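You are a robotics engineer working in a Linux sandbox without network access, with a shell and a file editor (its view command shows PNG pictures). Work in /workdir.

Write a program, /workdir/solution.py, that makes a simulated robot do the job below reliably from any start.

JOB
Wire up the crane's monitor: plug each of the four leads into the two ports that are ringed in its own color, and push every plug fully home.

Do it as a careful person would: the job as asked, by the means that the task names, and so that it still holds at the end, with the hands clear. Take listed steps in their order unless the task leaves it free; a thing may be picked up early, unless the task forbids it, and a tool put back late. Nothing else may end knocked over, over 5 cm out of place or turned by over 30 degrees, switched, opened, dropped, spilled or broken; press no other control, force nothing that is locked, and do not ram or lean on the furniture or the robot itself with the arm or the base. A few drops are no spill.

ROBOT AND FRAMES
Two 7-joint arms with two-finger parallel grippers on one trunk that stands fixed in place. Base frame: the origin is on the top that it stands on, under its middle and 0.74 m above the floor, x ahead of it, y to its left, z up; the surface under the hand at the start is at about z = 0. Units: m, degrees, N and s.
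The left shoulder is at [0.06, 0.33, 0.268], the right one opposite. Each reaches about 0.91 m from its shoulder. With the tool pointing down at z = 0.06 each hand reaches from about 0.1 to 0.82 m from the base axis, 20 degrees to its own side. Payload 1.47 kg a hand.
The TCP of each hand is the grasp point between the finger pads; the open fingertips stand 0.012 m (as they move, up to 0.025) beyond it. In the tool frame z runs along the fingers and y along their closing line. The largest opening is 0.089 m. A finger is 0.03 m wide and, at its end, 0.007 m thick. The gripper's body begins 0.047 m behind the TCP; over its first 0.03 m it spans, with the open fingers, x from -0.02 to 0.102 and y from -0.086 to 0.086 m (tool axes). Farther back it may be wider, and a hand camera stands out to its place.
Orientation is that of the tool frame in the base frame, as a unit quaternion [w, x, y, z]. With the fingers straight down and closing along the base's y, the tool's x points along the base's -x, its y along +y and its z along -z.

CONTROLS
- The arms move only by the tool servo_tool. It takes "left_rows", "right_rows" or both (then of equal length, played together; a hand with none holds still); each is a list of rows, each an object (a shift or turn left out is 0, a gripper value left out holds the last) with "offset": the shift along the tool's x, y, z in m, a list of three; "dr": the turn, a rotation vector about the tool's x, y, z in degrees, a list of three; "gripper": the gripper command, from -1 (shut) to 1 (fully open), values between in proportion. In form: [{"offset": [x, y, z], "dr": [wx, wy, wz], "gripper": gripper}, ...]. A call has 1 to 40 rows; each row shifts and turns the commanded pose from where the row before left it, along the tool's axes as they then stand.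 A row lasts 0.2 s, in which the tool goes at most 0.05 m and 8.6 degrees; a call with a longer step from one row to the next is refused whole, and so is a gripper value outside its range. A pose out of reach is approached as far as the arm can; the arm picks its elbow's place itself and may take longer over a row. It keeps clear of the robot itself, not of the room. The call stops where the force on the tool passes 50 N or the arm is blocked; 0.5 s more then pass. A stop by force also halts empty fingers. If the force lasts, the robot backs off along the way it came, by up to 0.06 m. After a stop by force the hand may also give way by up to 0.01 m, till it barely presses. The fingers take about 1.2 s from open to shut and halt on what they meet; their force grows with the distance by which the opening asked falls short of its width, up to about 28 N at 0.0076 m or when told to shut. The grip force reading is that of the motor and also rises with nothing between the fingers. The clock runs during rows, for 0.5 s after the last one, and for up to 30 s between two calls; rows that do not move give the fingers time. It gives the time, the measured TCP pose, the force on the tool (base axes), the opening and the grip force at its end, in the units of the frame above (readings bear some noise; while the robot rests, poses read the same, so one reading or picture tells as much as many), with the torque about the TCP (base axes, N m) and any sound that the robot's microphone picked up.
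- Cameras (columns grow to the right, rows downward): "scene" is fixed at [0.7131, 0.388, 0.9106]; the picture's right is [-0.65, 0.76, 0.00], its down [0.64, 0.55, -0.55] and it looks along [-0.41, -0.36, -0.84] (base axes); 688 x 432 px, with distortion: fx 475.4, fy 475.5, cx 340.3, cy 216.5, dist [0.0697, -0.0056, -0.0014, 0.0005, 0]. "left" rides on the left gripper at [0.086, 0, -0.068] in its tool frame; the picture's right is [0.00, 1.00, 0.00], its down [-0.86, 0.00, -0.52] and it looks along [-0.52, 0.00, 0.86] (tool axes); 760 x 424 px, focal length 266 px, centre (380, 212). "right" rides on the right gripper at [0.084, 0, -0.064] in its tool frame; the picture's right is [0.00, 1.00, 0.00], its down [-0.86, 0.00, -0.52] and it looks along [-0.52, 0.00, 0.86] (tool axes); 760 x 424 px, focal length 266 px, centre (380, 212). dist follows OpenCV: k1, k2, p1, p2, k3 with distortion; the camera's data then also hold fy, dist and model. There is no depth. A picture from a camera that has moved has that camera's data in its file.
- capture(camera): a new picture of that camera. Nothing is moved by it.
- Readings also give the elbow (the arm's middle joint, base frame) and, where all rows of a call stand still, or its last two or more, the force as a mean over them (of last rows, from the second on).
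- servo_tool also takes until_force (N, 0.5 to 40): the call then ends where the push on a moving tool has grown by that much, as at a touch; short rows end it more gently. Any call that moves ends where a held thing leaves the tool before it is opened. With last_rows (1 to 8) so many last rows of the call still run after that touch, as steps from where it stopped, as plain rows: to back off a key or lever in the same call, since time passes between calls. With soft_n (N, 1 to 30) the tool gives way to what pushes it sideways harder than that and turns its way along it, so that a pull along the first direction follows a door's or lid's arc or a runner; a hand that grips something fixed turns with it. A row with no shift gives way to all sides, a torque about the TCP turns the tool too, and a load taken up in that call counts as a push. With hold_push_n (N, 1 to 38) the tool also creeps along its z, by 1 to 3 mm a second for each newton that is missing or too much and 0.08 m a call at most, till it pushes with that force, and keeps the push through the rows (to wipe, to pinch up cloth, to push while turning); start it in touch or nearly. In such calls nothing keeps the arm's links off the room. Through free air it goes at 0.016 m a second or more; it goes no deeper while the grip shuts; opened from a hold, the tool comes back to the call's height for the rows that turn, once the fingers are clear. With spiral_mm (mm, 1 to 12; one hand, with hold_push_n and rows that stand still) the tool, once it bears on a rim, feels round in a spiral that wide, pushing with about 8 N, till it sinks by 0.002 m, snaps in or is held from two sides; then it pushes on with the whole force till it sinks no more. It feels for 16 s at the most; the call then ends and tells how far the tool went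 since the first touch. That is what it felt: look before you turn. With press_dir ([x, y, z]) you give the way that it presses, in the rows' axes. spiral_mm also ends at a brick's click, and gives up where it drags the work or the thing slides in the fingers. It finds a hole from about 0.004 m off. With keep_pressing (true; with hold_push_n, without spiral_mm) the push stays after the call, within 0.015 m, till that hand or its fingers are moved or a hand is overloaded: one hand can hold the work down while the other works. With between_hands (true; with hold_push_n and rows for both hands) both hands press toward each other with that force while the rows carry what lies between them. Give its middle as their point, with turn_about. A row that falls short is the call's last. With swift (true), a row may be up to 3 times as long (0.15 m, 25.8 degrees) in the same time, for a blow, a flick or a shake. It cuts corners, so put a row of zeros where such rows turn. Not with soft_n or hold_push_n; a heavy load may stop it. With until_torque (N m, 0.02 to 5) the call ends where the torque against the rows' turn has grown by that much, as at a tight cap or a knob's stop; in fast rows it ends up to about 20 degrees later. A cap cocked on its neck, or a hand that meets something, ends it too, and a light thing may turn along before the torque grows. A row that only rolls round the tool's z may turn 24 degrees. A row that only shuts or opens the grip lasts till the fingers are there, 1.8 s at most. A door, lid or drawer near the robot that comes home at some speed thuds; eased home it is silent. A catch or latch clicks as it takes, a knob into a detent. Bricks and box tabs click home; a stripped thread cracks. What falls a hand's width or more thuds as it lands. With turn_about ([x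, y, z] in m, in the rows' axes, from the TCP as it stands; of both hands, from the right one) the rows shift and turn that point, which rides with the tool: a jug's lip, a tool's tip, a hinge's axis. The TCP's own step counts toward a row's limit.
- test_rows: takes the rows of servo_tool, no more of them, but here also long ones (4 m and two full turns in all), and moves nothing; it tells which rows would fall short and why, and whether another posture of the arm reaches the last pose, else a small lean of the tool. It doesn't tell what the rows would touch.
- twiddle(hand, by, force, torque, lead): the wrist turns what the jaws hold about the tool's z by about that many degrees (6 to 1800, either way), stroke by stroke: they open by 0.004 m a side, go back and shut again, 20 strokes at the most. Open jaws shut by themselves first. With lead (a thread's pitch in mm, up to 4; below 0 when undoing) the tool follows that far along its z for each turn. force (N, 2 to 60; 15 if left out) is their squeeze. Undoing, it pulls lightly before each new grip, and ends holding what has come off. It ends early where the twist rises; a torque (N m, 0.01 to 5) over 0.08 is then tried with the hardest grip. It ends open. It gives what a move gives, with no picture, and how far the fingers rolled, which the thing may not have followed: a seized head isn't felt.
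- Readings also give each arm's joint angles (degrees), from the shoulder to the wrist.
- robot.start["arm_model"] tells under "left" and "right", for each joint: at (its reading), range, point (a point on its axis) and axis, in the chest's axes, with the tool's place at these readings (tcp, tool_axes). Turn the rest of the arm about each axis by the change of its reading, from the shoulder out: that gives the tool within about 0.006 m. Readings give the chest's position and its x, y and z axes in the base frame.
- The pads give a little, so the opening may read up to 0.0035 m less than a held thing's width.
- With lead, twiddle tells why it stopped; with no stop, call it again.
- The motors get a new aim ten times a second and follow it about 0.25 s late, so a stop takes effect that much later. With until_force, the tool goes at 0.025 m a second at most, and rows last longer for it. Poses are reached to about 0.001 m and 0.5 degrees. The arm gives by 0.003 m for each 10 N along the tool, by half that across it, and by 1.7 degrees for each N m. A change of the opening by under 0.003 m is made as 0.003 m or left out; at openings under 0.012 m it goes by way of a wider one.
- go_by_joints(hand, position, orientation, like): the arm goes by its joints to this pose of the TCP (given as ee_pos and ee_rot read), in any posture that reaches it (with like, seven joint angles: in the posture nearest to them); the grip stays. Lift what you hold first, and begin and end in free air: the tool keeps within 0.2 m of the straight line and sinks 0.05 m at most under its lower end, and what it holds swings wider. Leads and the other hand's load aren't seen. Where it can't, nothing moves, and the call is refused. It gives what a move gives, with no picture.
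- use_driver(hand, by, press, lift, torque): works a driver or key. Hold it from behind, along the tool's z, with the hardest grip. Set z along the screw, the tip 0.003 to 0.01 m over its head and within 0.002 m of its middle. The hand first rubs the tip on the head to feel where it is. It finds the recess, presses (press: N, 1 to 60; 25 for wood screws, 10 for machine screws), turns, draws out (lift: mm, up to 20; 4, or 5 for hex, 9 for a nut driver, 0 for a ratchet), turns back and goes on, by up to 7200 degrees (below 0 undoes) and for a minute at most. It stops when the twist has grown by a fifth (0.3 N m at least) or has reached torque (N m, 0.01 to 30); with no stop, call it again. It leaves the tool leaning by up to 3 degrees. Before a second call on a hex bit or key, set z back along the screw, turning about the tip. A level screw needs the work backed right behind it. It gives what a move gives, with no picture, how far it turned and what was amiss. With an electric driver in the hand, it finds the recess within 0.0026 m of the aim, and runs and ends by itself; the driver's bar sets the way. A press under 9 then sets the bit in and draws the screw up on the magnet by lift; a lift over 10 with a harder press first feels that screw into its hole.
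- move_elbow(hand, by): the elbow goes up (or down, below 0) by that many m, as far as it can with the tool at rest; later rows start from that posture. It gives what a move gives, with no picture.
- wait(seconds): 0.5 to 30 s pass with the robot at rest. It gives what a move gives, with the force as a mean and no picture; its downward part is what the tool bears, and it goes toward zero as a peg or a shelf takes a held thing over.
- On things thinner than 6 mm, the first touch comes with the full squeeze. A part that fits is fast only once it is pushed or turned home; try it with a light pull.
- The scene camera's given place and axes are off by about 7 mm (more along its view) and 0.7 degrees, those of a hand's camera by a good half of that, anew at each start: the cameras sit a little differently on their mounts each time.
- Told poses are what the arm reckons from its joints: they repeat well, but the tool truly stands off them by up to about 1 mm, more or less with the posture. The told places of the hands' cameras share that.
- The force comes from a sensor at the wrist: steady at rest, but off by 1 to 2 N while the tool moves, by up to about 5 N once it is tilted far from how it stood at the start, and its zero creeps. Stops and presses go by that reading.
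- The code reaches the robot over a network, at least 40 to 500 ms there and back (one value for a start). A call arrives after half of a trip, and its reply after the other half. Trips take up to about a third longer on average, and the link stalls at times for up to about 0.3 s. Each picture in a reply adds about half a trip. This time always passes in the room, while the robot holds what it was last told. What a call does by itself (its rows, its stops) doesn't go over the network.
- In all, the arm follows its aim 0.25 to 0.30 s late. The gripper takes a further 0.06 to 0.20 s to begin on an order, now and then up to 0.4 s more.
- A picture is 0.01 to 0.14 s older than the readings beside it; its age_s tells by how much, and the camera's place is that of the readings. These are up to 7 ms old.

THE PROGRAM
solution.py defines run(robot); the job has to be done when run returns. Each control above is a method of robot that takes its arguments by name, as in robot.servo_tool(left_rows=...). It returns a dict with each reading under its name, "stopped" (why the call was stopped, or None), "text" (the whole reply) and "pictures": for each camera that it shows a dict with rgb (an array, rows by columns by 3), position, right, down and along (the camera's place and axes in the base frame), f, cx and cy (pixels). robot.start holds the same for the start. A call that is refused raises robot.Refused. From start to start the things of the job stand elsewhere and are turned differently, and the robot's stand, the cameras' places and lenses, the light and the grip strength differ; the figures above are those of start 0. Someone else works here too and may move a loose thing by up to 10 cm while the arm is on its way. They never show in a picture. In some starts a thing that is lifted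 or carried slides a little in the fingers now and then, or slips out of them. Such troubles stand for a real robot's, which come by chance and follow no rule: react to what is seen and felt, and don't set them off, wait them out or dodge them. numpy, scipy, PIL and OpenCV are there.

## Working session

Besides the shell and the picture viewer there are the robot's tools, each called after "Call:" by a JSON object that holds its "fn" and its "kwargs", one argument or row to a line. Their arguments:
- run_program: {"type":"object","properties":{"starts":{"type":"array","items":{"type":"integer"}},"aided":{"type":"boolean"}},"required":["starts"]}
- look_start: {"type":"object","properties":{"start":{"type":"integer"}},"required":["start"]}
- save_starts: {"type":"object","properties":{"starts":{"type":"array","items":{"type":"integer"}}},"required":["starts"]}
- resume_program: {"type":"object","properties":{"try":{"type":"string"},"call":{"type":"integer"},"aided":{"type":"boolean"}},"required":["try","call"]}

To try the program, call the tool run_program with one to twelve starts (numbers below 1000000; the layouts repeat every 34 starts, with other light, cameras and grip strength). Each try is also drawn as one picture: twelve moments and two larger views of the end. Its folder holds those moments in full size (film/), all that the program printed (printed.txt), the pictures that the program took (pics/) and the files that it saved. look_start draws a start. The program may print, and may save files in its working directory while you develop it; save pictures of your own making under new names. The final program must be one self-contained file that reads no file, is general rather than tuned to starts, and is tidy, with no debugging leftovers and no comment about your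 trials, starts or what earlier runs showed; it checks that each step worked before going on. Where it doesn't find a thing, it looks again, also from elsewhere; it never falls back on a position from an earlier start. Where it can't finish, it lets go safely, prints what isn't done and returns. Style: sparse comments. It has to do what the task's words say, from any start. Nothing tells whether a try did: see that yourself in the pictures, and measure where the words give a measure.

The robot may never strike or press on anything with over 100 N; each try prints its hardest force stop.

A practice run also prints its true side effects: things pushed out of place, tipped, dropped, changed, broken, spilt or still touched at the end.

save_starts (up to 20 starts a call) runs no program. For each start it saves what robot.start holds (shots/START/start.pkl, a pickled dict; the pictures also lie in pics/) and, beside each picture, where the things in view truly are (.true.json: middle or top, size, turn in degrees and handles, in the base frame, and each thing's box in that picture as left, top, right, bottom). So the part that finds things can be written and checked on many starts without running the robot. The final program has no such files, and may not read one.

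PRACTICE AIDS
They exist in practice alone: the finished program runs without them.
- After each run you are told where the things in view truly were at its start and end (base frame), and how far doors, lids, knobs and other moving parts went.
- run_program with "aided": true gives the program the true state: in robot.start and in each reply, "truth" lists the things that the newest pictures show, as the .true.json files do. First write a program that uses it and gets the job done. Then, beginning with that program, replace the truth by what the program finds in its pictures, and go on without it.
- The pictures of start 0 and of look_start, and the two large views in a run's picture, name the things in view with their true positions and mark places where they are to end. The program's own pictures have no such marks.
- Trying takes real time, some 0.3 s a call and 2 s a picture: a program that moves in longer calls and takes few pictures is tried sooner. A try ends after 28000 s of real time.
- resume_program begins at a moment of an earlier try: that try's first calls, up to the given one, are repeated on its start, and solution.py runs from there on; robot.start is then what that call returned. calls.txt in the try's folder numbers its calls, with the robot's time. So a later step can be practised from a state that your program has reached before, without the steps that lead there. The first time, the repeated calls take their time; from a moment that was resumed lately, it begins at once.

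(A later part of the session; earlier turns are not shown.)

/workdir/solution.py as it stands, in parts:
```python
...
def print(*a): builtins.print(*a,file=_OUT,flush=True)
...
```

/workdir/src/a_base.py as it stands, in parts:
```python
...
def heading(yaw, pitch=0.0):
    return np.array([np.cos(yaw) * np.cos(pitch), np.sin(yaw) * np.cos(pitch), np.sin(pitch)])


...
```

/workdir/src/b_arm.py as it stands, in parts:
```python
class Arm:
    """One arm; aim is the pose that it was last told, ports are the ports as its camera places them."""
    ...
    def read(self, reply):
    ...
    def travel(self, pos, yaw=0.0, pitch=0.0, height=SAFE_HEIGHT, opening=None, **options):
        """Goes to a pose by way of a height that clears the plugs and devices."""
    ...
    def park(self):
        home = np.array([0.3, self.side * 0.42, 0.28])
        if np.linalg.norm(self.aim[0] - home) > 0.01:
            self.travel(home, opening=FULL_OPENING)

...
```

View /tmp/m.png

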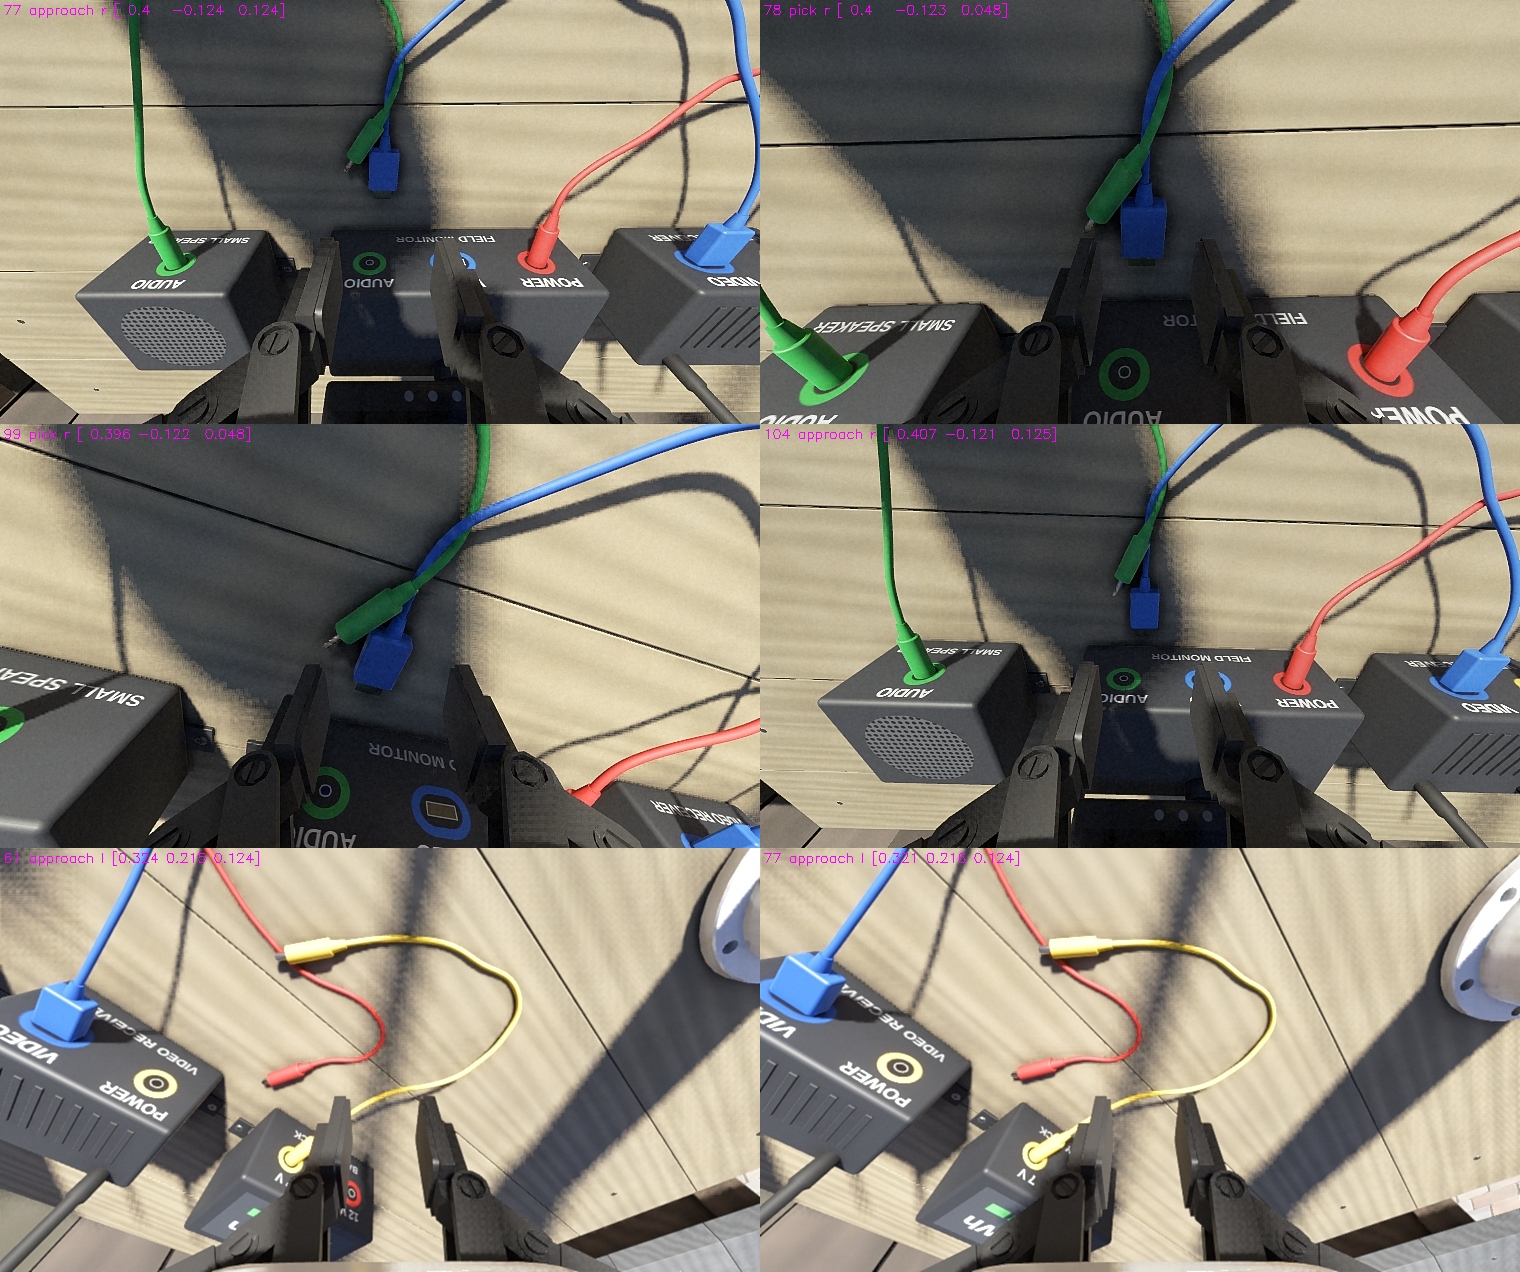

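```bash
cd /workdir; cat > /tmp/exp.py <<'E'

def trace(*a): pass
def run(robot):
    arm=Arm(robot,"left"); Arm(robot,"right").park(); arm.park()
    r=robot.wait(seconds=0.5); like=r["left_joint angles"]; print('park',like,[j['range'] for j in robot.start['arm_model']['left']['joints']] if 'joints' in robot.start['arm_model']['left'] else robot.start['arm_model']['left'])
    _p=arm.read
    def rd(reply): arm.reply=reply; _p(reply)
    arm.read=rd
    for rad,b,yaw in [(0.27,15,0),(0.25,15,0),(0.23,15,0),(0.21,15,0),(0.19,15,0),(0.25,15,55),(0.23,15,55),(0.21,15,55),(0.23,-25,0),(0.21,-25,0),(0.21,-25,70),(0.19,-25,0),(0.21,45,20),(0.23,45,20),(0.21,-55,0),(0.19,-55,0)]:
        p=np.array([0.06,0.33,0.04])+rad*heading(np.radians(b))
        ok=arm.travel(p,np.radians(yaw),opening=0.03)
        print(rad,b,yaw,ok,np.round((arm.pos-p)*1000),np.round(arm.reply["left_joint angles"]),np.round(arm.reply["left_elbow"],2))
        arm.park(); j=np.array(arm.reply["left_joint angles"]); s=f'    parked {np.round(j)}'
        if np.abs(j-like).max()>12:
            try:
                t=arm.reply['time']
                arm.read(robot.go_by_joints(hand="left",position=[0.3,0.42,0.28],orientation=[0,0,1,0],like=like)); arm.aim=arm.pos,arm.axes
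                s+=f' reset {np.round(arm.reply["left_joint angles"])} {arm.pos} {arm.reply["time"]-t:.1f}s {arm.stopped}'
            except robot.Refused as e: s+=f' refused {e}'
        print(s)
E
cat src/a_base.py src/b_arm.py /tmp/exp.py > solution.py
```

```text
(no output)
```

Call:
{"fn": "run_program", "kwargs": {
  "starts": [0],
  "aided": true
}}

```text
start 0: the program ran to its end; ended at 139 s after 68 calls; force stops 0; side effects: none; picture: runs/019_start0/film.png
truly, at the start (base frame, m): yellow lead middle [0.276, 0.354, 0.003]; yellow plug middle [0.383, 0.391, 0.006], turned -92.0 degrees; yellow plug middle [0.381, 0.311, 0.006], turned -92.0 degrees; red lead middle [0.23, 0.12, 0.002]; red plug middle [0.376, 0.203, 0.006], turned -103.0 degrees; red plug middle [0.322, -0.021, 0.006], turned -103.0 degrees; blue lead middle [0.27, -0.099, 0.003]; blue plug middle [0.384, -0.064, 0.006], turned -95.0 degrees; blue plug middle [0.376, -0.154, 0.006], turned -95.0 degrees; green lead middle [0.264, -0.286, 0.003]; green plug middle [0.357, -0.217, 0.006], turned -74.0 degrees; green plug middle [0.38, -0.293, 0.006], turned -74.0 degrees
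truly, at the end (base frame, m): yellow lead middle [0.276, 0.354, 0.003]; yellow plug middle [0.383, 0.391, 0.006], turned -92.0 degrees; yellow plug middle [0.381, 0.311, 0.006], turned -92.0 degrees; red lead middle [0.23, 0.12, 0.002]; red plug middle [0.376, 0.203, 0.006], turned -103.0 degrees; red plug middle [0.322, -0.021, 0.006], turned -103.0 degrees; blue lead middle [0.27, -0.099, 0.003]; blue plug middle [0.384, -0.064, 0.006], turned -95.0 degrees; blue plug middle [0.376, -0.154, 0.006], turned -95.0 degrees; green lead middle [0.264, -0.286, 0.003]; green plug middle [0.357, -0.217, 0.006], turned -74.0 degrees; green plug middle [0.38, -0.293, 0.006], turned -74.0 degrees
: [[-1.0, -0.0002, 0.0002], [-0.0002, 1.0, 0.0004], [-0.0002, 0.0004, -1.0]]}
0.27 15 0 True [0. 1. 1.] [  54.  -58.  -82.  163.  -73.   62. -146.] [-0.04  0.56  0.43]
    parked [  47.  -68.  -39.  142.  -36.   98. -157.]
0.25 15 0 True [ 0. -0.  1.] [  49.  -60.  -80.  166.  -73.   63. -146.] [-0.06  0.55  0.42]
    parked [  46.  -68.  -39.  142.  -36.   98. -157.]
0.23 15 0 True [-0.  1.  1.] [  43.  -62.  -78.  170.  -73.   64. -148.] [-0.09  0.54  0.42]
    parked [  46.  -68.  -39.  142.  -36.   98. -157.]
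0.21 15 0 True [-0.  1.  1.] [  37.  -65.  -76.  174.  -73.   67. -149.] [-0.12  0.53  0.4 ]
    parked [  46.  -67.  -39.  142.  -36.   98. -157.]
0.19 15 0 True [-0.  0.  1.] [  30.  -69.  -74.  178.  -73.   70. -151.] [-0.15  0.51  0.38]
    parked [  46.  -67.  -39.  142.  -36.   98. -157.]
0.25 15 55 True [0. 1. 1.] [  39.  -36.  -68.  169.  -56.   41. -102.] [-0.03  0.46  0.52]
    parked [  46.  -67.  -39.  142.  -36.   98. -157.]
0.23 15 55 True [-0. -0.  0.] [  33.  -40.  -65.  172.  -58.   44. -102.] [-0.06  0.46  0.51]
    parked [  45.  -67.  -39.  142.  -36.   98. -157.]
0.21 15 55 True [1. 0. 1.] [  27.  -45.  -62.  176.  -58.   47. -103.] [-0.09  0.46  0.49]
    parked [  46.  -67.  -39.  142.  -36.   98. -157.]
0.23 -25 0 True [0. 1. 1.] [  61.  -31.  -50.  174.  -43.   35. -127.] [0.03 0.45 0.54]
    parked [  46.  -67.  -40.  142.  -36.   98. -157.]
0.21 -25 0 True [-1.  1.  1.] [  55.  -37.  -47.  178.  -45.   38. -127.] [0.01 0.47 0.52]
    parked [  46.  -68.  -40.  142.  -36.   98. -157.]
0.21 -25 70 True [-0.  0.  1.] [ 37. -31. -20. 180. -20.  31. -73.] [-0.02  0.41  0.54]
    parked [  47.  -68.  -40.  142.  -36.   98. -156.]
0.19 -25 0 True [-1.  1.  1.] [  70.  -72.  -74.  179.  -74.   72. -111.] [0.02 0.61 0.37]
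    parked [  67.  -84.  -41.  139.  -46.  114. -141.] reset [  46.  -67.  -39.  142.  -36.   98. -157.] [0.2997 0.4202 0.2801] 1.2s None
0.21 45 20 True [ 0. -0. -0.] [  11.  -82.  -82.  174.  -81.   83. -155.] [-0.21  0.44  0.31]
    parked [  46.  -67.  -39.  142.  -36.   97. -157.]
0.23 45 20 True [ 1. -0. -0.] [  16.  -79.  -83.  170.  -81.   80. -154.] [-0.2   0.46  0.33]
    parked [  46.  -67.  -39.  142.  -36.   98. -157.]
0.21 -55 0 True [ 1.  0. -1.] [  65.  -30.  -16.  180.  -16.   30. -115.] [0.03 0.43 0.55]
    parked [  46.  -67.  -39.  142.  -36.   98. -157.]
0.19 -55 0 True [ 0. -0. -1.] [103. -75. -77. 178. -77.  76. -79.] [0.17 0.59 0.36]
    parked [  37.  -61.  -36.  143.  -31.   92. -164.]
```

```bash
cd /workdir; cat > /tmp/exp.py <<'E'

def trace(*a): pass
def run(robot):
    arm=Arm(robot,"left"); Arm(robot,"right").park()
    _p=arm.read
    def rd(reply): arm.reply=reply; _p(reply)
    arm.read=rd; arm.reply=robot.start
    def say(t): print(t,arm.pos,np.round(arm.reply["left_joint angles"]),np.round(arm.reply["left_elbow"],2),arm.reply['time'],arm.stopped)
    say('start'); arm.park(); say('park')
    try:
        arm.read(robot.go_by_joints(hand="left",position=[0.3,0.42,0.28],orientation=[0,0,1,0],like=[46,-67,-39,142,-36,98,-157])); arm.aim=arm.pos,arm.axes
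        say('reset'); print(arm.reply['text'].splitlines()[-2:])
    except robot.Refused as e: print('refused',e)
    arm.travel([0.255,0.386,0.048],0.95,opening=0.03); say('down')
    arm.travel([0.255,0.386,0.125],0.95)
    arm.read(robot.move_elbow(hand="left",by=0.3)); say('elbow')
    arm.travel([0.255,0.386,0.048],0.95,opening=0.03); say('down')
    print([(k,v) if k!='joints' else [j['range'] for j in v] for k,v in robot.start.get('arm_model',{}).get('left',{}).items()])
E
cat src/a_base.py src/b_arm.py /tmp/exp.py > solution.py; head -c 1500 runs/019_start0/printed.txt
```

```text
park [46.9, -67.9, -39.5, 141.9, -36.5, 98.4, -156.5] {'at': [70.36, -27.77, -29.19, 117.54, -13.16, 87.25, -135.29], 'range': [[-175.0, 175.0], [-116.0, 118.0], [-175.0, 175.0], [-3.0, 181.0], [-175.0, 175.0], [-95.0, 178.0], [-175.0, 175.0]], 'point': [[0.06, 0.33, 0.0], [0.06, 0.33, 0.0], [0.0141, 0.4586, 0.2593], [0.0519, 0.429, 0.2806], [0.31, 0.1983, 0.3394], [0.31, 0.1983, 0.3394], [0.364, 0.1449, 0.2424]], 'axis': [[0.0, 0.0, -1.0], [0.9418, 0.3361, 0.0], [0.1566, -0.4388, -0.8848], [0.6772, 0.6999, -0.2273], [-0.7099, 0.7026, 0.0484], [0.7034, 0.7108, 0.0002], [0.0002, -0.0004, 1.0]], 'slides': [False, False, False, False, False, False, False], 'tcp': [0.364, 0.145, 0.0926], 'tool_axes': [[-1.0, -0.0002, 0.0002], [-0.0002, 1.0, 0.0004], [-0.0002, 0.0004, -1.0]]}
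0.27 15 0 True [0. 1. 1.] [  54.  -58.  -82.  163.  -73.   62. -146.] [-0.04  0.56  0.43]
    parked [  47.  -68.  -39.  142.  -36.   98. -157.]
0.25 15 0 True [ 0. -0.  1.] [  49.  -60.  -80.  166.  -73.   63. -146.] [-0.06  0.55  0.42]
    parked [  46.  -68.  -39.  142.  -36.   98. -157.]
0.23 15 0 True [-0.  1.  1.] [  43.  -62.  -78.  170.  -73.   64. -148.] [-0.09  0.54  0.42]
    parked [  46.  -68.  -39.  142.  -36.   98. -157.]
0.21 15 0 True [-0.  1.  1.] [  37.  -65.  -76.  174.  -73.   67. -149.] [-0.12  0.53  0.4 ]
    parked [  46.  -67.  -39.  142.  -36.   98. -157.]
0.19 15 0 True [-0.  0.  1.] [  30.  -69.  -74.  178.  -73.   70. -151.] [-0.15  0.51  0.38]
    parked [  46.  -67.  -39.  142. 
```

Call:
{"fn": "resume_program", "kwargs": {
  "try": "018_start238015",
  "call": 391
}}

```text
start 238015: the program ran to its end; ended at 691 s after 9 calls; force stops 0; side effects: none; picture: runs/020_start238015/film.png
truly, at the start (base frame, m): yellow lead middle [0.198, 0.18, 0.004]; yellow plug middle [0.285, 0.258, 0.007], turned -68.0 degrees; yellow plug middle [0.31, 0.178, 0.006], turned -68.0 degrees; red lead middle [0.234, 0.138, 0.002]; red plug middle [0.391, 0.198, 0.006], turned -113.0 degrees; red plug middle [0.302, -0.015, 0.006], turned -111.0 degrees; blue lead middle [0.3, -0.128, 0.003]; blue plug middle [0.399, -0.063, 0.006], turned -79.0 degrees; blue plug middle [0.416, -0.151, 0.006], turned -79.0 degrees; green lead middle [0.216, -0.203, 0.003]; green plug middle [0.295, -0.119, 0.007], turned -62.0 degrees; green plug middle [0.332, -0.189, 0.006], turned -63.0 degrees
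truly, at the end (base frame, m): yellow lead middle [0.282, 0.238, 0.014]; yellow plug middle [0.259, 0.391, 0.006], turned -35.0 degrees; yellow plug middle [0.435, 0.165, 0.045], turned -90.0 degrees; red lead middle [0.346, 0.167, 0.017]; red plug middle [0.435, 0.35, 0.045], turned -90.0 degrees; red plug middle [0.435, -0.015, 0.045], turned -90.0 degrees; blue lead middle [0.334, 0.016, 0.02]; blue plug middle [0.435, 0.105, 0.045], turned -90.0 degrees; blue plug middle [0.434, -0.075, 0.045], turned -90.0 degrees; green lead middle [0.311, -0.191, 0.016]; green plug middle [0.328, -0.024, 0.008], turned -15.0 degrees; green plug middle [0.437, -0.275, 0.045], turned -90.0 degrees
start [0.3005 0.4206 0.2798] [-103.   92.  140.  138.  -49.  122. -134.] [0.02 0.62 0.3 ] 673.3 None
park [0.3005 0.4206 0.2798] [-103.   92.  140.  138.  -49.  122. -134.] [0.02 0.62 0.3 ] 673.3 None
reset [0.3002 0.4201 0.2796] [  45.  -67.  -39.  142.  -36.   97. -158.] [-0.1   0.53  0.42] 679.8 None
['chest position: [0.0002, -0.0, 0.2681]', 'chest axes: [[1.0, 0.0, 0.0], [0.0, 1.0, 0.0], [0.0, 0.0, 1.0]]']
down [0.2542 0.3851 0.0486] [  21.  -49.  -57.  178.  -55.   50. -107.] [-0.11  0.44  0.48] 684.0 None
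elbow [0.2547 0.3856 0.1256] [  -3.  -56.  -16.  175.  -15.   61. -130.] [-0.15  0.34  0.48] 688.2 None
down [0.2542 0.3851 0.0483] [  -1.  -37.  -25.  181.  -26.   36. -126.] [-0.08  0.35  0.53] 691.0 None
[('at', [87.36, -30.16, -47.99, 106.77, -21.94, 94.18, -138.17]), ('range', [[-175.0, 175.0], [-116.0, 118.0], [-175.0, 175.0], [-3.0, 181.0], [-175.0, 175.0], [-95.0, 178.0], [-175.0, 175.0]]), ('point', [[0.06, 0.33, 0.0], [0.06, 0.33, 0.0], [0.0532, 0.4771, 0.2534], [0.0936, 0.4485, 0.271], [0.3635, 0.2457, 0.3675], [0.3635, 0.2457, 0.3675], [0.42, 0.1949, 0.2705]]), ('axis', [[0.0, 0.0, -1.0], [0.9989, 0.046, 0.0], [0.0231, -0.5019, -0.8646], [0.6389, 0.6726, -0.3734], [-0.7429, 0.6655, -0.0724], [0.6673, 0.7448, -0.0007], [0.0009, 0.0002, 1.0]]), ('slides', [False, False, False, False, False, False, False]), ('tcp', [0.4199, 0.1949, 0.1207]), ('tool_axes', [[-1.0, 0.0006, 0.0009], [0.0006, 1.0, -0.0002], [-0.0009, -0.0002, -1.0]])]
```

```bash
cd /workdir; ls; ls src dev; wc -l src/*; cat dev/build.sh; cat dev/hooks.py
```

```text
__pycache__
dev
pics
runs
shots
solution.py
src
start0
dev:
ba1.py
build.sh
collect.py
ed.py
env.py
exp1.py
geo.py
hooks.py
lib0.py
logs.py
mkresume.py
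mont.py
moved.py
show.py
sum.sh
t_follow.py
t_hand.py
t_plugs.py
t_seat.py

src:
a_base.py
b_arm.py
c_ports.py
d_plugs.py
e_bench.py
f_push.py
g_job.py
  145 src/a_base.py
  116 src/b_arm.py
  135 src/c_ports.py
  158 src/d_plugs.py
  201 src/e_bench.py
   88 src/f_push.py
  297 src/g_job.py
 1140 total
#!/bin/bash
cd /workdir; cat src/[a-y]_*.py "$@" > solution.py; python3 -m py_compile solution.py && echo built


LOG=[]
_look=Arm.look
def _logged_look(self,tag='look'):
    r=self.robot.capture(camera=self.name); pic=r['pictures'][self.name]
    self.truth=r.get('truth')
    import sys
    LOG.append(dict(tag=tag if tag!='look' else sys._getframe(1).f_code.co_name,hand=self.name,pic={**pic,'rgb':cv2.imencode('.png',pic['rgb'],[cv2.IMWRITE_PNG_COMPRESSION,1])[1]},pos=self.pos,axes=self.axes,width=self.width,truth=self.truth,mount=self.mount.copy(),
       filled=[(p.color,p.pos,p.yaw) for p in JOB[0].bench.filled] if JOB and JOB[0].bench else [],call=CALLS[0]))
    return View(pic,self)
Arm.look=_logged_look
JOB=[];CALLS=[0]
_play=Arm.play
def _counted(self,rows,opening=None,**o):
    CALLS[0]+=1; _play(self,rows,opening,**o)
    if self.stopped and (not o or 'until_force' in o and o['until_force']>5): print('   STOP',self.name,mm(self.pos),o,self.stopped[:110],self.force.tolist())
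_move=Arm.move
def _mv(self,pos,axes=None,**o):
    ok=_move(self,pos,axes,**o)
    if not ok and not self.stopped: print('   SHORT',self.name,mm(pos),mm(self.pos-pos),round(np.degrees(self.yaw)),self.reply[self.name+'_joint angles'],[l for l in self.reply['text'].splitlines() if not l.startswith(('left','right','chest','time'))])
    return ok
Arm.move=_mv
_read=Arm.read
def _rd(self,reply):
    self.reply=reply; _read(self,reply)
    h=[l for l in reply['text'].splitlines() if 'heard' in l and l.strip()!='heard: snap']
    if h: print('   ',h)
Arm.read=_rd
Arm.play=_counted
def mm(v): return np.round(np.asarray(v,float)*1000,1).tolist()
def true_plug(arm,near,color=None):
    T=[t for t in (getattr(arm,'truth',None) or []) if t['name'].endswith('plug') and (color is None or t['name'].startswith(color))]
    if not T: return None
    t=min(T,key=lambda t:np.linalg.norm(np.array(t['centre'])-near)); c=t['name'].split()[0]
    yaw=np.radians(t['yaw']+90)
    return np.array(t['centre'])+heading(yaw)*(0.04-PIN[c])/2,yaw,t.get('tilt')
PUSH=[]
def trace(tag,arm,x=None):
    s=''
    if tag=='push':
        yaw,end,zero=x; d=(arm.pos-end)@frame(yaw)*1000+[5,0,0]; F=(arm.force-zero)
        PUSH.append(f"{d[0]:.1f}/{-F[0]:.0f}"+(f"({F[1]:.0f},{F[2]:.0f})" if np.hypot(F[1],F[2])>4 else '')+('*' if 'snap' in arm.reply['text'] else '')); trace.last=d; return
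    if PUSH: print('    push',' '.join(PUSH),'yz',trace.last[1:].round(1)); PUSH.clear()
    if tag=='choice':
        plugs,ch=x
        s=' '.join(f"{p.color[0]}({p.pos[0]:.2f},{p.pos[1]:.2f},{np.degrees(p.yaw):.0f}{'' if p.support else '?'}{'' if len(p.cord)>40 else ' L%d'%len(p.cord)})" for p in plugs)
        if ch: s+=f" -> {ch[0].name[0]} {ch[1].color} {ch[1].pos[1]:.2f} port {ch[2].pos[1]:.3f}"+(' ASIDE' if ch[4] else '')
        miss=8-len(JOB[0].bench.filled)-len(plugs)
        if miss: s+=f' MISSING {miss}'
    elif tag=='planned': s=f"back {x[1].back} turn {x[1].turn:.2f} open {x[1].opening} cost {x[1].cost:.1f}" if x else 'NONE'
    elif tag=='lying':
        s=f"{mm(x.pos[:2])} yaw {np.degrees(x.yaw):.1f} sup {x.support:.2f}"
        t=true_plug(arm,x.pos,x.color)
        if t: s+=f" err {mm((x.pos-t[0])@frame(t[1]))} {np.degrees(wrap(x.yaw-t[1])):.1f} tilt {t[2]}"
    elif tag=='touch': trace.touch=mm(arm.pos[2]-x); return
    elif tag=='gentle': trace.gentle=f"{mm(arm.width-x)} {arm.reply[arm.name+'_grasp_force']}N"; return
    elif tag=='width':
        s=f"{mm(x)} table {trace.touch} gentle {trace.gentle}"
        if not arm.holding: tag='NOTHELD'
    elif tag=='held':
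        H=arm.axes*[-1,1,-1]; t=true_plug(arm,x.pos,x.color)
        s=f"{mm((x.pos-arm.pos)@H)} sup {x.support:.2f}"
        if t: s+=f" true {mm((t[0]-arm.pos)@H)} tilt {t[2]}"
    elif tag=='standoff': s=f"port {mm(x[0].pos)} {np.degrees(x[0].yaw):.1f} lag {mm((arm.pos-x[1])[1:])}"
    elif tag=='spiral': s=f"{mm((arm.pos-x[1])@frame(x[0])+[0.005,0,0])} {'snap' in arm.reply['text']} {arm.stopped}"
    elif tag=='out':
        t=true_plug(arm,x[0].pos,x[0].color); s=f"{x[0].color} {mm((x[1].pos-x[0].pos)[0])} sup {x[0].support:.2f}"
        if t: s+=f" true {mm(t[0])} {np.degrees(t[1]):.1f} tilt {t[2]}"
    elif tag=='released':
        if getattr(arm,'truth',None):
            arm.look(tag); t=true_plug(arm,arm.pos+arm.axes@[-0.019,0,0.019])
            s=f"true {mm(t[0])} {np.degrees(t[1]):.1f} tilt {t[2]}"
    else: s=f"{x} at {mm(arm.pos) if arm else ''}"
    print(f"[{CALLS[0]}/{len(LOG)}]",tag,s)
import builtins
_OUT=open('trace.txt','w')
def print(*a): builtins.print(*a,file=_OUT,flush=True)
_run=run
_init=Job.__init__
def _ini(self,robot): _init(self,robot); JOB.append(self)
Job.__init__=_ini
def run(robot):
    import pickle
    try: _run(robot)
    finally:
        job=JOB[0]
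        for arm in job.arms: LOG.append(dict(tag='mount',hand=arm.name,mount=arm.mount,ports=[(p.color,p.pos,p.yaw) for p in arm.ports]))
        pickle.dump(LOG,open('log.pkl','wb'))
    builtins.print('FILLED',len(job.bench.filled),'sure',len(job.sure),'failed',len(job.failed),'calls',CALLS[0],'pics',len(LOG))
```

```bash
cd /workdir; cat src/a_base.py src/b_arm.py
```

```text
"""Plugs each of the four leads into the two ports that are ringed in its color."""
from dataclasses import dataclass, replace
from functools import cache, cached_property

import cv2
import numpy as np
from scipy.ndimage import map_coordinates
from scipy.optimize import least_squares
from scipy.spatial.transform import Rotation

UP = np.array([0.0, 0.0, 1.0])
COLORS = ("red", "yellow", "green", "blue")

# Sizes of the parts, in m.
BODY, BOOT, THICK, CORD = 0.028, 0.012, 0.012, 0.004
WIDTH = {"red": 0.012, "yellow": 0.012, "green": 0.012, "blue": 0.021}
PIN = {"red": 0.010, "yellow": 0.010, "green": 0.014, "blue": 0.009}
CORD_LENGTH = {"red": 0.48, "yellow": 0.36, "green": 0.36, "blue": 0.36}
RING, RING_STRETCH = 0.00975, {"red": 0.0, "yellow": 0.0, "green": 0.0, "blue": 0.004}
PORT_HEIGHT, DEVICE_HEIGHT = 0.045, 0.08

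FULL_OPENING, SHOULDER = 0.089, (0.06, 0.33)
SAFE_HEIGHT, CARRY_HEIGHT = 0.125, 0.11
FIRM, HARD = 17, 30
STRIDE = 0.007


def heading(yaw, pitch=0.0):
    return np.array([np.cos(yaw) * np.cos(pitch), np.sin(yaw) * np.cos(pitch), np.sin(pitch)])


def frame(yaw, pitch=0.0, roll=0.0):
    """Axes forward, left, up; a positive pitch raises the forward axis."""
    return Rotation.from_euler("ZYX", [yaw, -pitch, roll]).as_matrix()


def hand_axes(yaw, pitch=0.0, roll=0.0):
    """Tool axes with the fingers down and the camera behind them, looking along yaw."""
    return frame(yaw, pitch, roll) * [-1, 1, -1]


def wrap(angle):
    return (angle + np.pi) % (2 * np.pi) - np.pi


def sample(image, pixels):
    spots = pixels.reshape(-1, 2).T[::-1]
    return map_coordinates(image, spots, order=1, mode="nearest").reshape(pixels.shape[:-1])


def lattice(*ranges):
    return np.stack(np.meshgrid(*ranges, indexing="ij"), -1).reshape(-1, len(ranges))


def finger_reach(opening):
    """How far the fingertips stand beyond the TCP."""
    return np.sqrt(0.055 ** 2 - (opening / 2 - 0.009) ** 2) - 0.03


def finger_boxes(opening):
    """Corners, in the tool frame, of boxes round each finger and its knuckle."""
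    tip, half = finger_reach(opening), opening / 2
    boxes = []
    for side in (-1, 1):
        for near, far in (((0.015, 0.0, 0.007, 0.0), (0.015, 0.0, 0.013, 0.038)),
                          ((0.017, 0.003, 0.018, 0.038), (0.018, 0.0, 0.035, 0.075))):
            boxes.append(np.vstack([lattice([-x, x], side * (half + np.array([inner, outer])), [tip - back])
                                    for x, inner, outer, back in (near, far)]))
    return boxes


class View:
    """A hand camera's picture, placed by the told pose and that camera's mount error."""

    def __init__(self, picture, arm):
        self.rgb, self.arm = picture["rgb"], arm
        self.f, self.centre = picture["f"], np.array([picture["cx"], picture["cy"]])
        axes = np.array([picture["right"], picture["down"], picture["along"]]).T
        self.told = np.array(picture["position"]), Rotation.from_matrix(axes).as_matrix()
        self.hand = arm.pos, arm.axes, arm.width
        self.place(arm.mount)

    def place(self, mount):
        self.pos = self.told[0] + self.told[1] @ mount[:3]
        self.axes = self.told[1] @ Rotation.from_rotvec(mount[3:]).as_matrix()

    def project(self, points):
        local = (points - self.pos) @ self.axes
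        return self.centre + self.f * local[..., :2] / np.maximum(local[..., 2:], 1e-4)

    def rays(self, pixels):
        flat = (pixels - self.centre) / self.f
        return np.concatenate([flat, np.ones_like(flat[..., :1])], -1) @ self.axes.T

    def on_plane(self, pixels, point, normal):
        rays = self.rays(np.asarray(pixels, float))
        return self.pos + rays * ((point - self.pos) @ normal / (rays @ normal))[..., None]

    def shows(self, pixels, margin=2):
        size = np.array(self.rgb.shape[1::-1])
        return np.all((pixels >= margin) & (pixels <= size - 1 - margin), axis=-1)

    @cached_property
    def tints(self):
        """Per color, a log ratio of channels with the tone curve undone: alike in sun and shade."""
        smooth = cv2.GaussianBlur(self.rgb.astype(np.float32), (0, 0), 0.8)
        white = max(np.percentile(cv2.GaussianBlur(smooth.max(2), (0, 0), 1.5), 99.99), 190)
        r, g, b = cv2.split(np.log((smooth + 12) / (np.maximum(white - smooth, 0) + 10)).astype(np.float32))
        return {"red": r - np.maximum(g, b), "yellow": np.minimum(r, g) - b,
                "green": g - np.maximum(r, b), "blue": b - (r + g) / 2}

    @cached_property
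    def paints(self):
        """Per color, about 0 on the bare top and 1 or more on a lead of that color."""
        smooth = cv2.GaussianBlur(self.rgb, (0, 0), 0.8)
        lit = smooth[..., 1] > 0.55 * smooth[..., 1].max()
        paints = {"green": (self.tints["green"] - 0.05) / 0.6, "blue": (self.tints["blue"] - 0.3) / 0.8}
        for color, weak, full in (("red", 1, 0.7), ("yellow", 2, 0.4)):
            level, tint = smooth[..., weak][lit] // 6, self.tints[color][lit]
            common = np.flatnonzero(np.bincount(level, minlength=1) > 3000)
            base = 0.55
            if len(common):
                wood = np.maximum.accumulate([np.percentile(tint[level == k], 75) for k in common])
                base = np.interp(smooth[..., weak], np.r_[common[0] * 6 - 30, common * 6 + 3],
                                 np.r_[np.clip(wood[0], 0.4, 0.7), wood])
            paints[color] = (self.tints[color] - base) / full
        paints["red"] = np.minimum(paints["red"], 3 * (self.tints["red"] - self.tints["yellow"]))
        return {color: np.maximum(paint, 0).astype(np.float32) for color, paint in paints.items()}

    @cached_property
    def fat_paints(self):
        return {color: cv2.dilate(paint, np.ones((3, 3), np.uint8)) for color, paint in self.paints.items()}

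    @cached_property
    def fingers(self):
        """Mask of what the hand's own fingers hide."""
        pos, axes, opening = self.hand
        mask = np.zeros(self.rgb.shape[:2], np.uint8)
        for corners in finger_boxes(opening):
            outline = cv2.convexHull(self.project(pos + corners @ axes.T).round().astype(np.int32))
            cv2.fillConvexPoly(mask, outline, 1)
        return cv2.dilate(mask, np.ones((5, 5), np.uint8)).astype(np.float32)

    def sees(self, pixels):
        return self.shows(pixels) & (sample(self.fingers, pixels) < 0.5)


class Arm:
    """One arm; aim is the pose that it was last told, ports are the ports as its camera places them."""

    def __init__(self, robot, name):
        self.robot, self.name = robot, name
        self.side = 1 if name == "left" else -1
        self.mount = np.zeros(6)
        self.ports = []
        self.shut = False
        self.heard = {"snap": 0, "pop": 0}
        self.read(robot.start)
        self.aim = self.pos, self.axes

    def read(self, reply):
        w, x, y, z = reply[self.name + "_ee_rot"]
        self.pos = np.array(reply[self.name + "_ee_pos"])
        self.axes = Rotation.from_quat([x, y, z, w]).as_matrix()
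        self.force = np.array(reply[self.name + "_contact_force"])
        self.width = reply[self.name + "_gripper_width"]
        self.stopped = reply["stopped"]
        for sound in self.heard:
            self.heard[sound] += any("heard" in line and sound in line for line in reply["text"].splitlines())

    @property
    def yaw(self):
        return np.arctan2(-self.axes[1, 0], -self.axes[0, 0])

    @property
    def holding(self):
        return self.shut and self.width > 0.0015

    def rows(self, pos, axes, step):
        start, now = self.aim
        turn = Rotation.from_matrix(now.T @ axes).as_rotvec()
        count = int(np.ceil(np.clip(max(np.linalg.norm(pos - start) / step, np.linalg.norm(turn) / 0.13), 1, 38)))
        rows = []
        for _ in range(count):
            rows.append({"offset": (now.T @ (pos - start) / count).tolist(),
                         "dr": np.degrees(turn / count).tolist()})
            now = now @ Rotation.from_rotvec(turn / count).as_matrix()
        return rows

    def play(self, rows, opening=None, **options):
        if opening is not None:
            rows[0]["gripper"] = min(2 * opening / FULL_OPENING - 1, 1)
            self.shut = opening == 0
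        self.read(self.robot.servo_tool(**{self.name + "_rows": rows}, **options))
        if self.stopped:
            self.aim = self.pos, self.axes

    def move(self, pos, axes=None, step=0.035, **options):
        """Goes straight to a pose and tells whether it got there."""
        pos = np.array(pos, float)
        axes = self.aim[1] if axes is None else axes
        self.play(self.rows(pos, axes, step) + [{}, {}], **options)
        if not self.stopped and np.linalg.norm(self.pos - pos) > 0.002:
            self.play([{}] * 3)
        turned = Rotation.from_matrix(self.axes.T @ axes).magnitude()
        there = not self.stopped and np.linalg.norm(self.pos - pos) < 0.005 and turned < 0.04
        self.aim = (pos, axes) if there else (self.pos, self.axes)
        return there

    def press(self, pos, axes):
        """Aims at a pose close by, whether or not the hand can follow."""
        rows, self.aim = self.rows(pos, axes, 0.003), (pos, axes)
        self.play(rows + [{}, {}])

    def travel(self, pos, yaw=0.0, pitch=0.0, height=SAFE_HEIGHT, opening=None, **options):
        """Goes to a pose by way of a height that clears the plugs and devices."""
        if self.pos[2] < height - 0.005 and not self.move([*self.aim[0][:2], height], **options):
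            return False
        over = np.array([*pos[:2], max(pos[2], height)])
        if abs(yaw - self.yaw) > 2.5:
            self.move((self.aim[0] + over) / 2, hand_axes((yaw + self.yaw) / 2), **options)
        there = self.move(over, hand_axes(yaw, pitch), opening=opening, **options)
        return there and (pos[2] >= height or self.move(pos, **options))

    def park(self):
        home = np.array([0.3, self.side * 0.42, 0.28])
        if np.linalg.norm(self.aim[0] - home) > 0.01:
            self.travel(home, opening=FULL_OPENING)

    def reaches(self, point, yaw):
        """Whether the arm, and above all its last joint, allows the hand upright at that place."""
        out = point[0] - SHOULDER[0], self.side * point[1] - SHOULDER[1]
        return (0.19 < np.hypot(*out) < 0.68 and self.side * point[1] > -0.2 and point[0] > 0.13
                and np.arctan2(out[1], out[0]) - 0.8 < self.side * yaw < 2.7)

    def grip(self, opening):
        self.play([{}], opening)

    def take(self, width):
        """Closes gently down to that width, and squeezes only if nothing wider is in the way."""
        openings = np.arange(width, self.width, 0.004)[::-1]
        self.play([{"gripper": 2 * opening / FULL_OPENING - 1} for opening in openings] + [{}])
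        trace("gentle", self, width)
        if not self.stopped and self.width < width + 0.0015:
            self.grip(0)

    def let_go(self):
        """Lowers what the hand holds onto whatever is below, and opens."""
        self.move([*self.pos[:2], 0.022], hand_axes(self.yaw), step=0.003, until_force=4)
        self.press(self.pos + UP * 0.001, self.aim[1])
        self.grip(self.width + 0.016)

    def look(self):
        return View(self.robot.capture(camera=self.name)["pictures"][self.name], self)

    def own(self, port):
        return next((own for own in self.ports
                     if own.color == port.color and np.linalg.norm(own.pos - port.pos) < 0.025), None)

    def serves(self, port):
        return self.own(port) is not None and self.reaches(port.pos - port.inward * 0.04, port.yaw)
```

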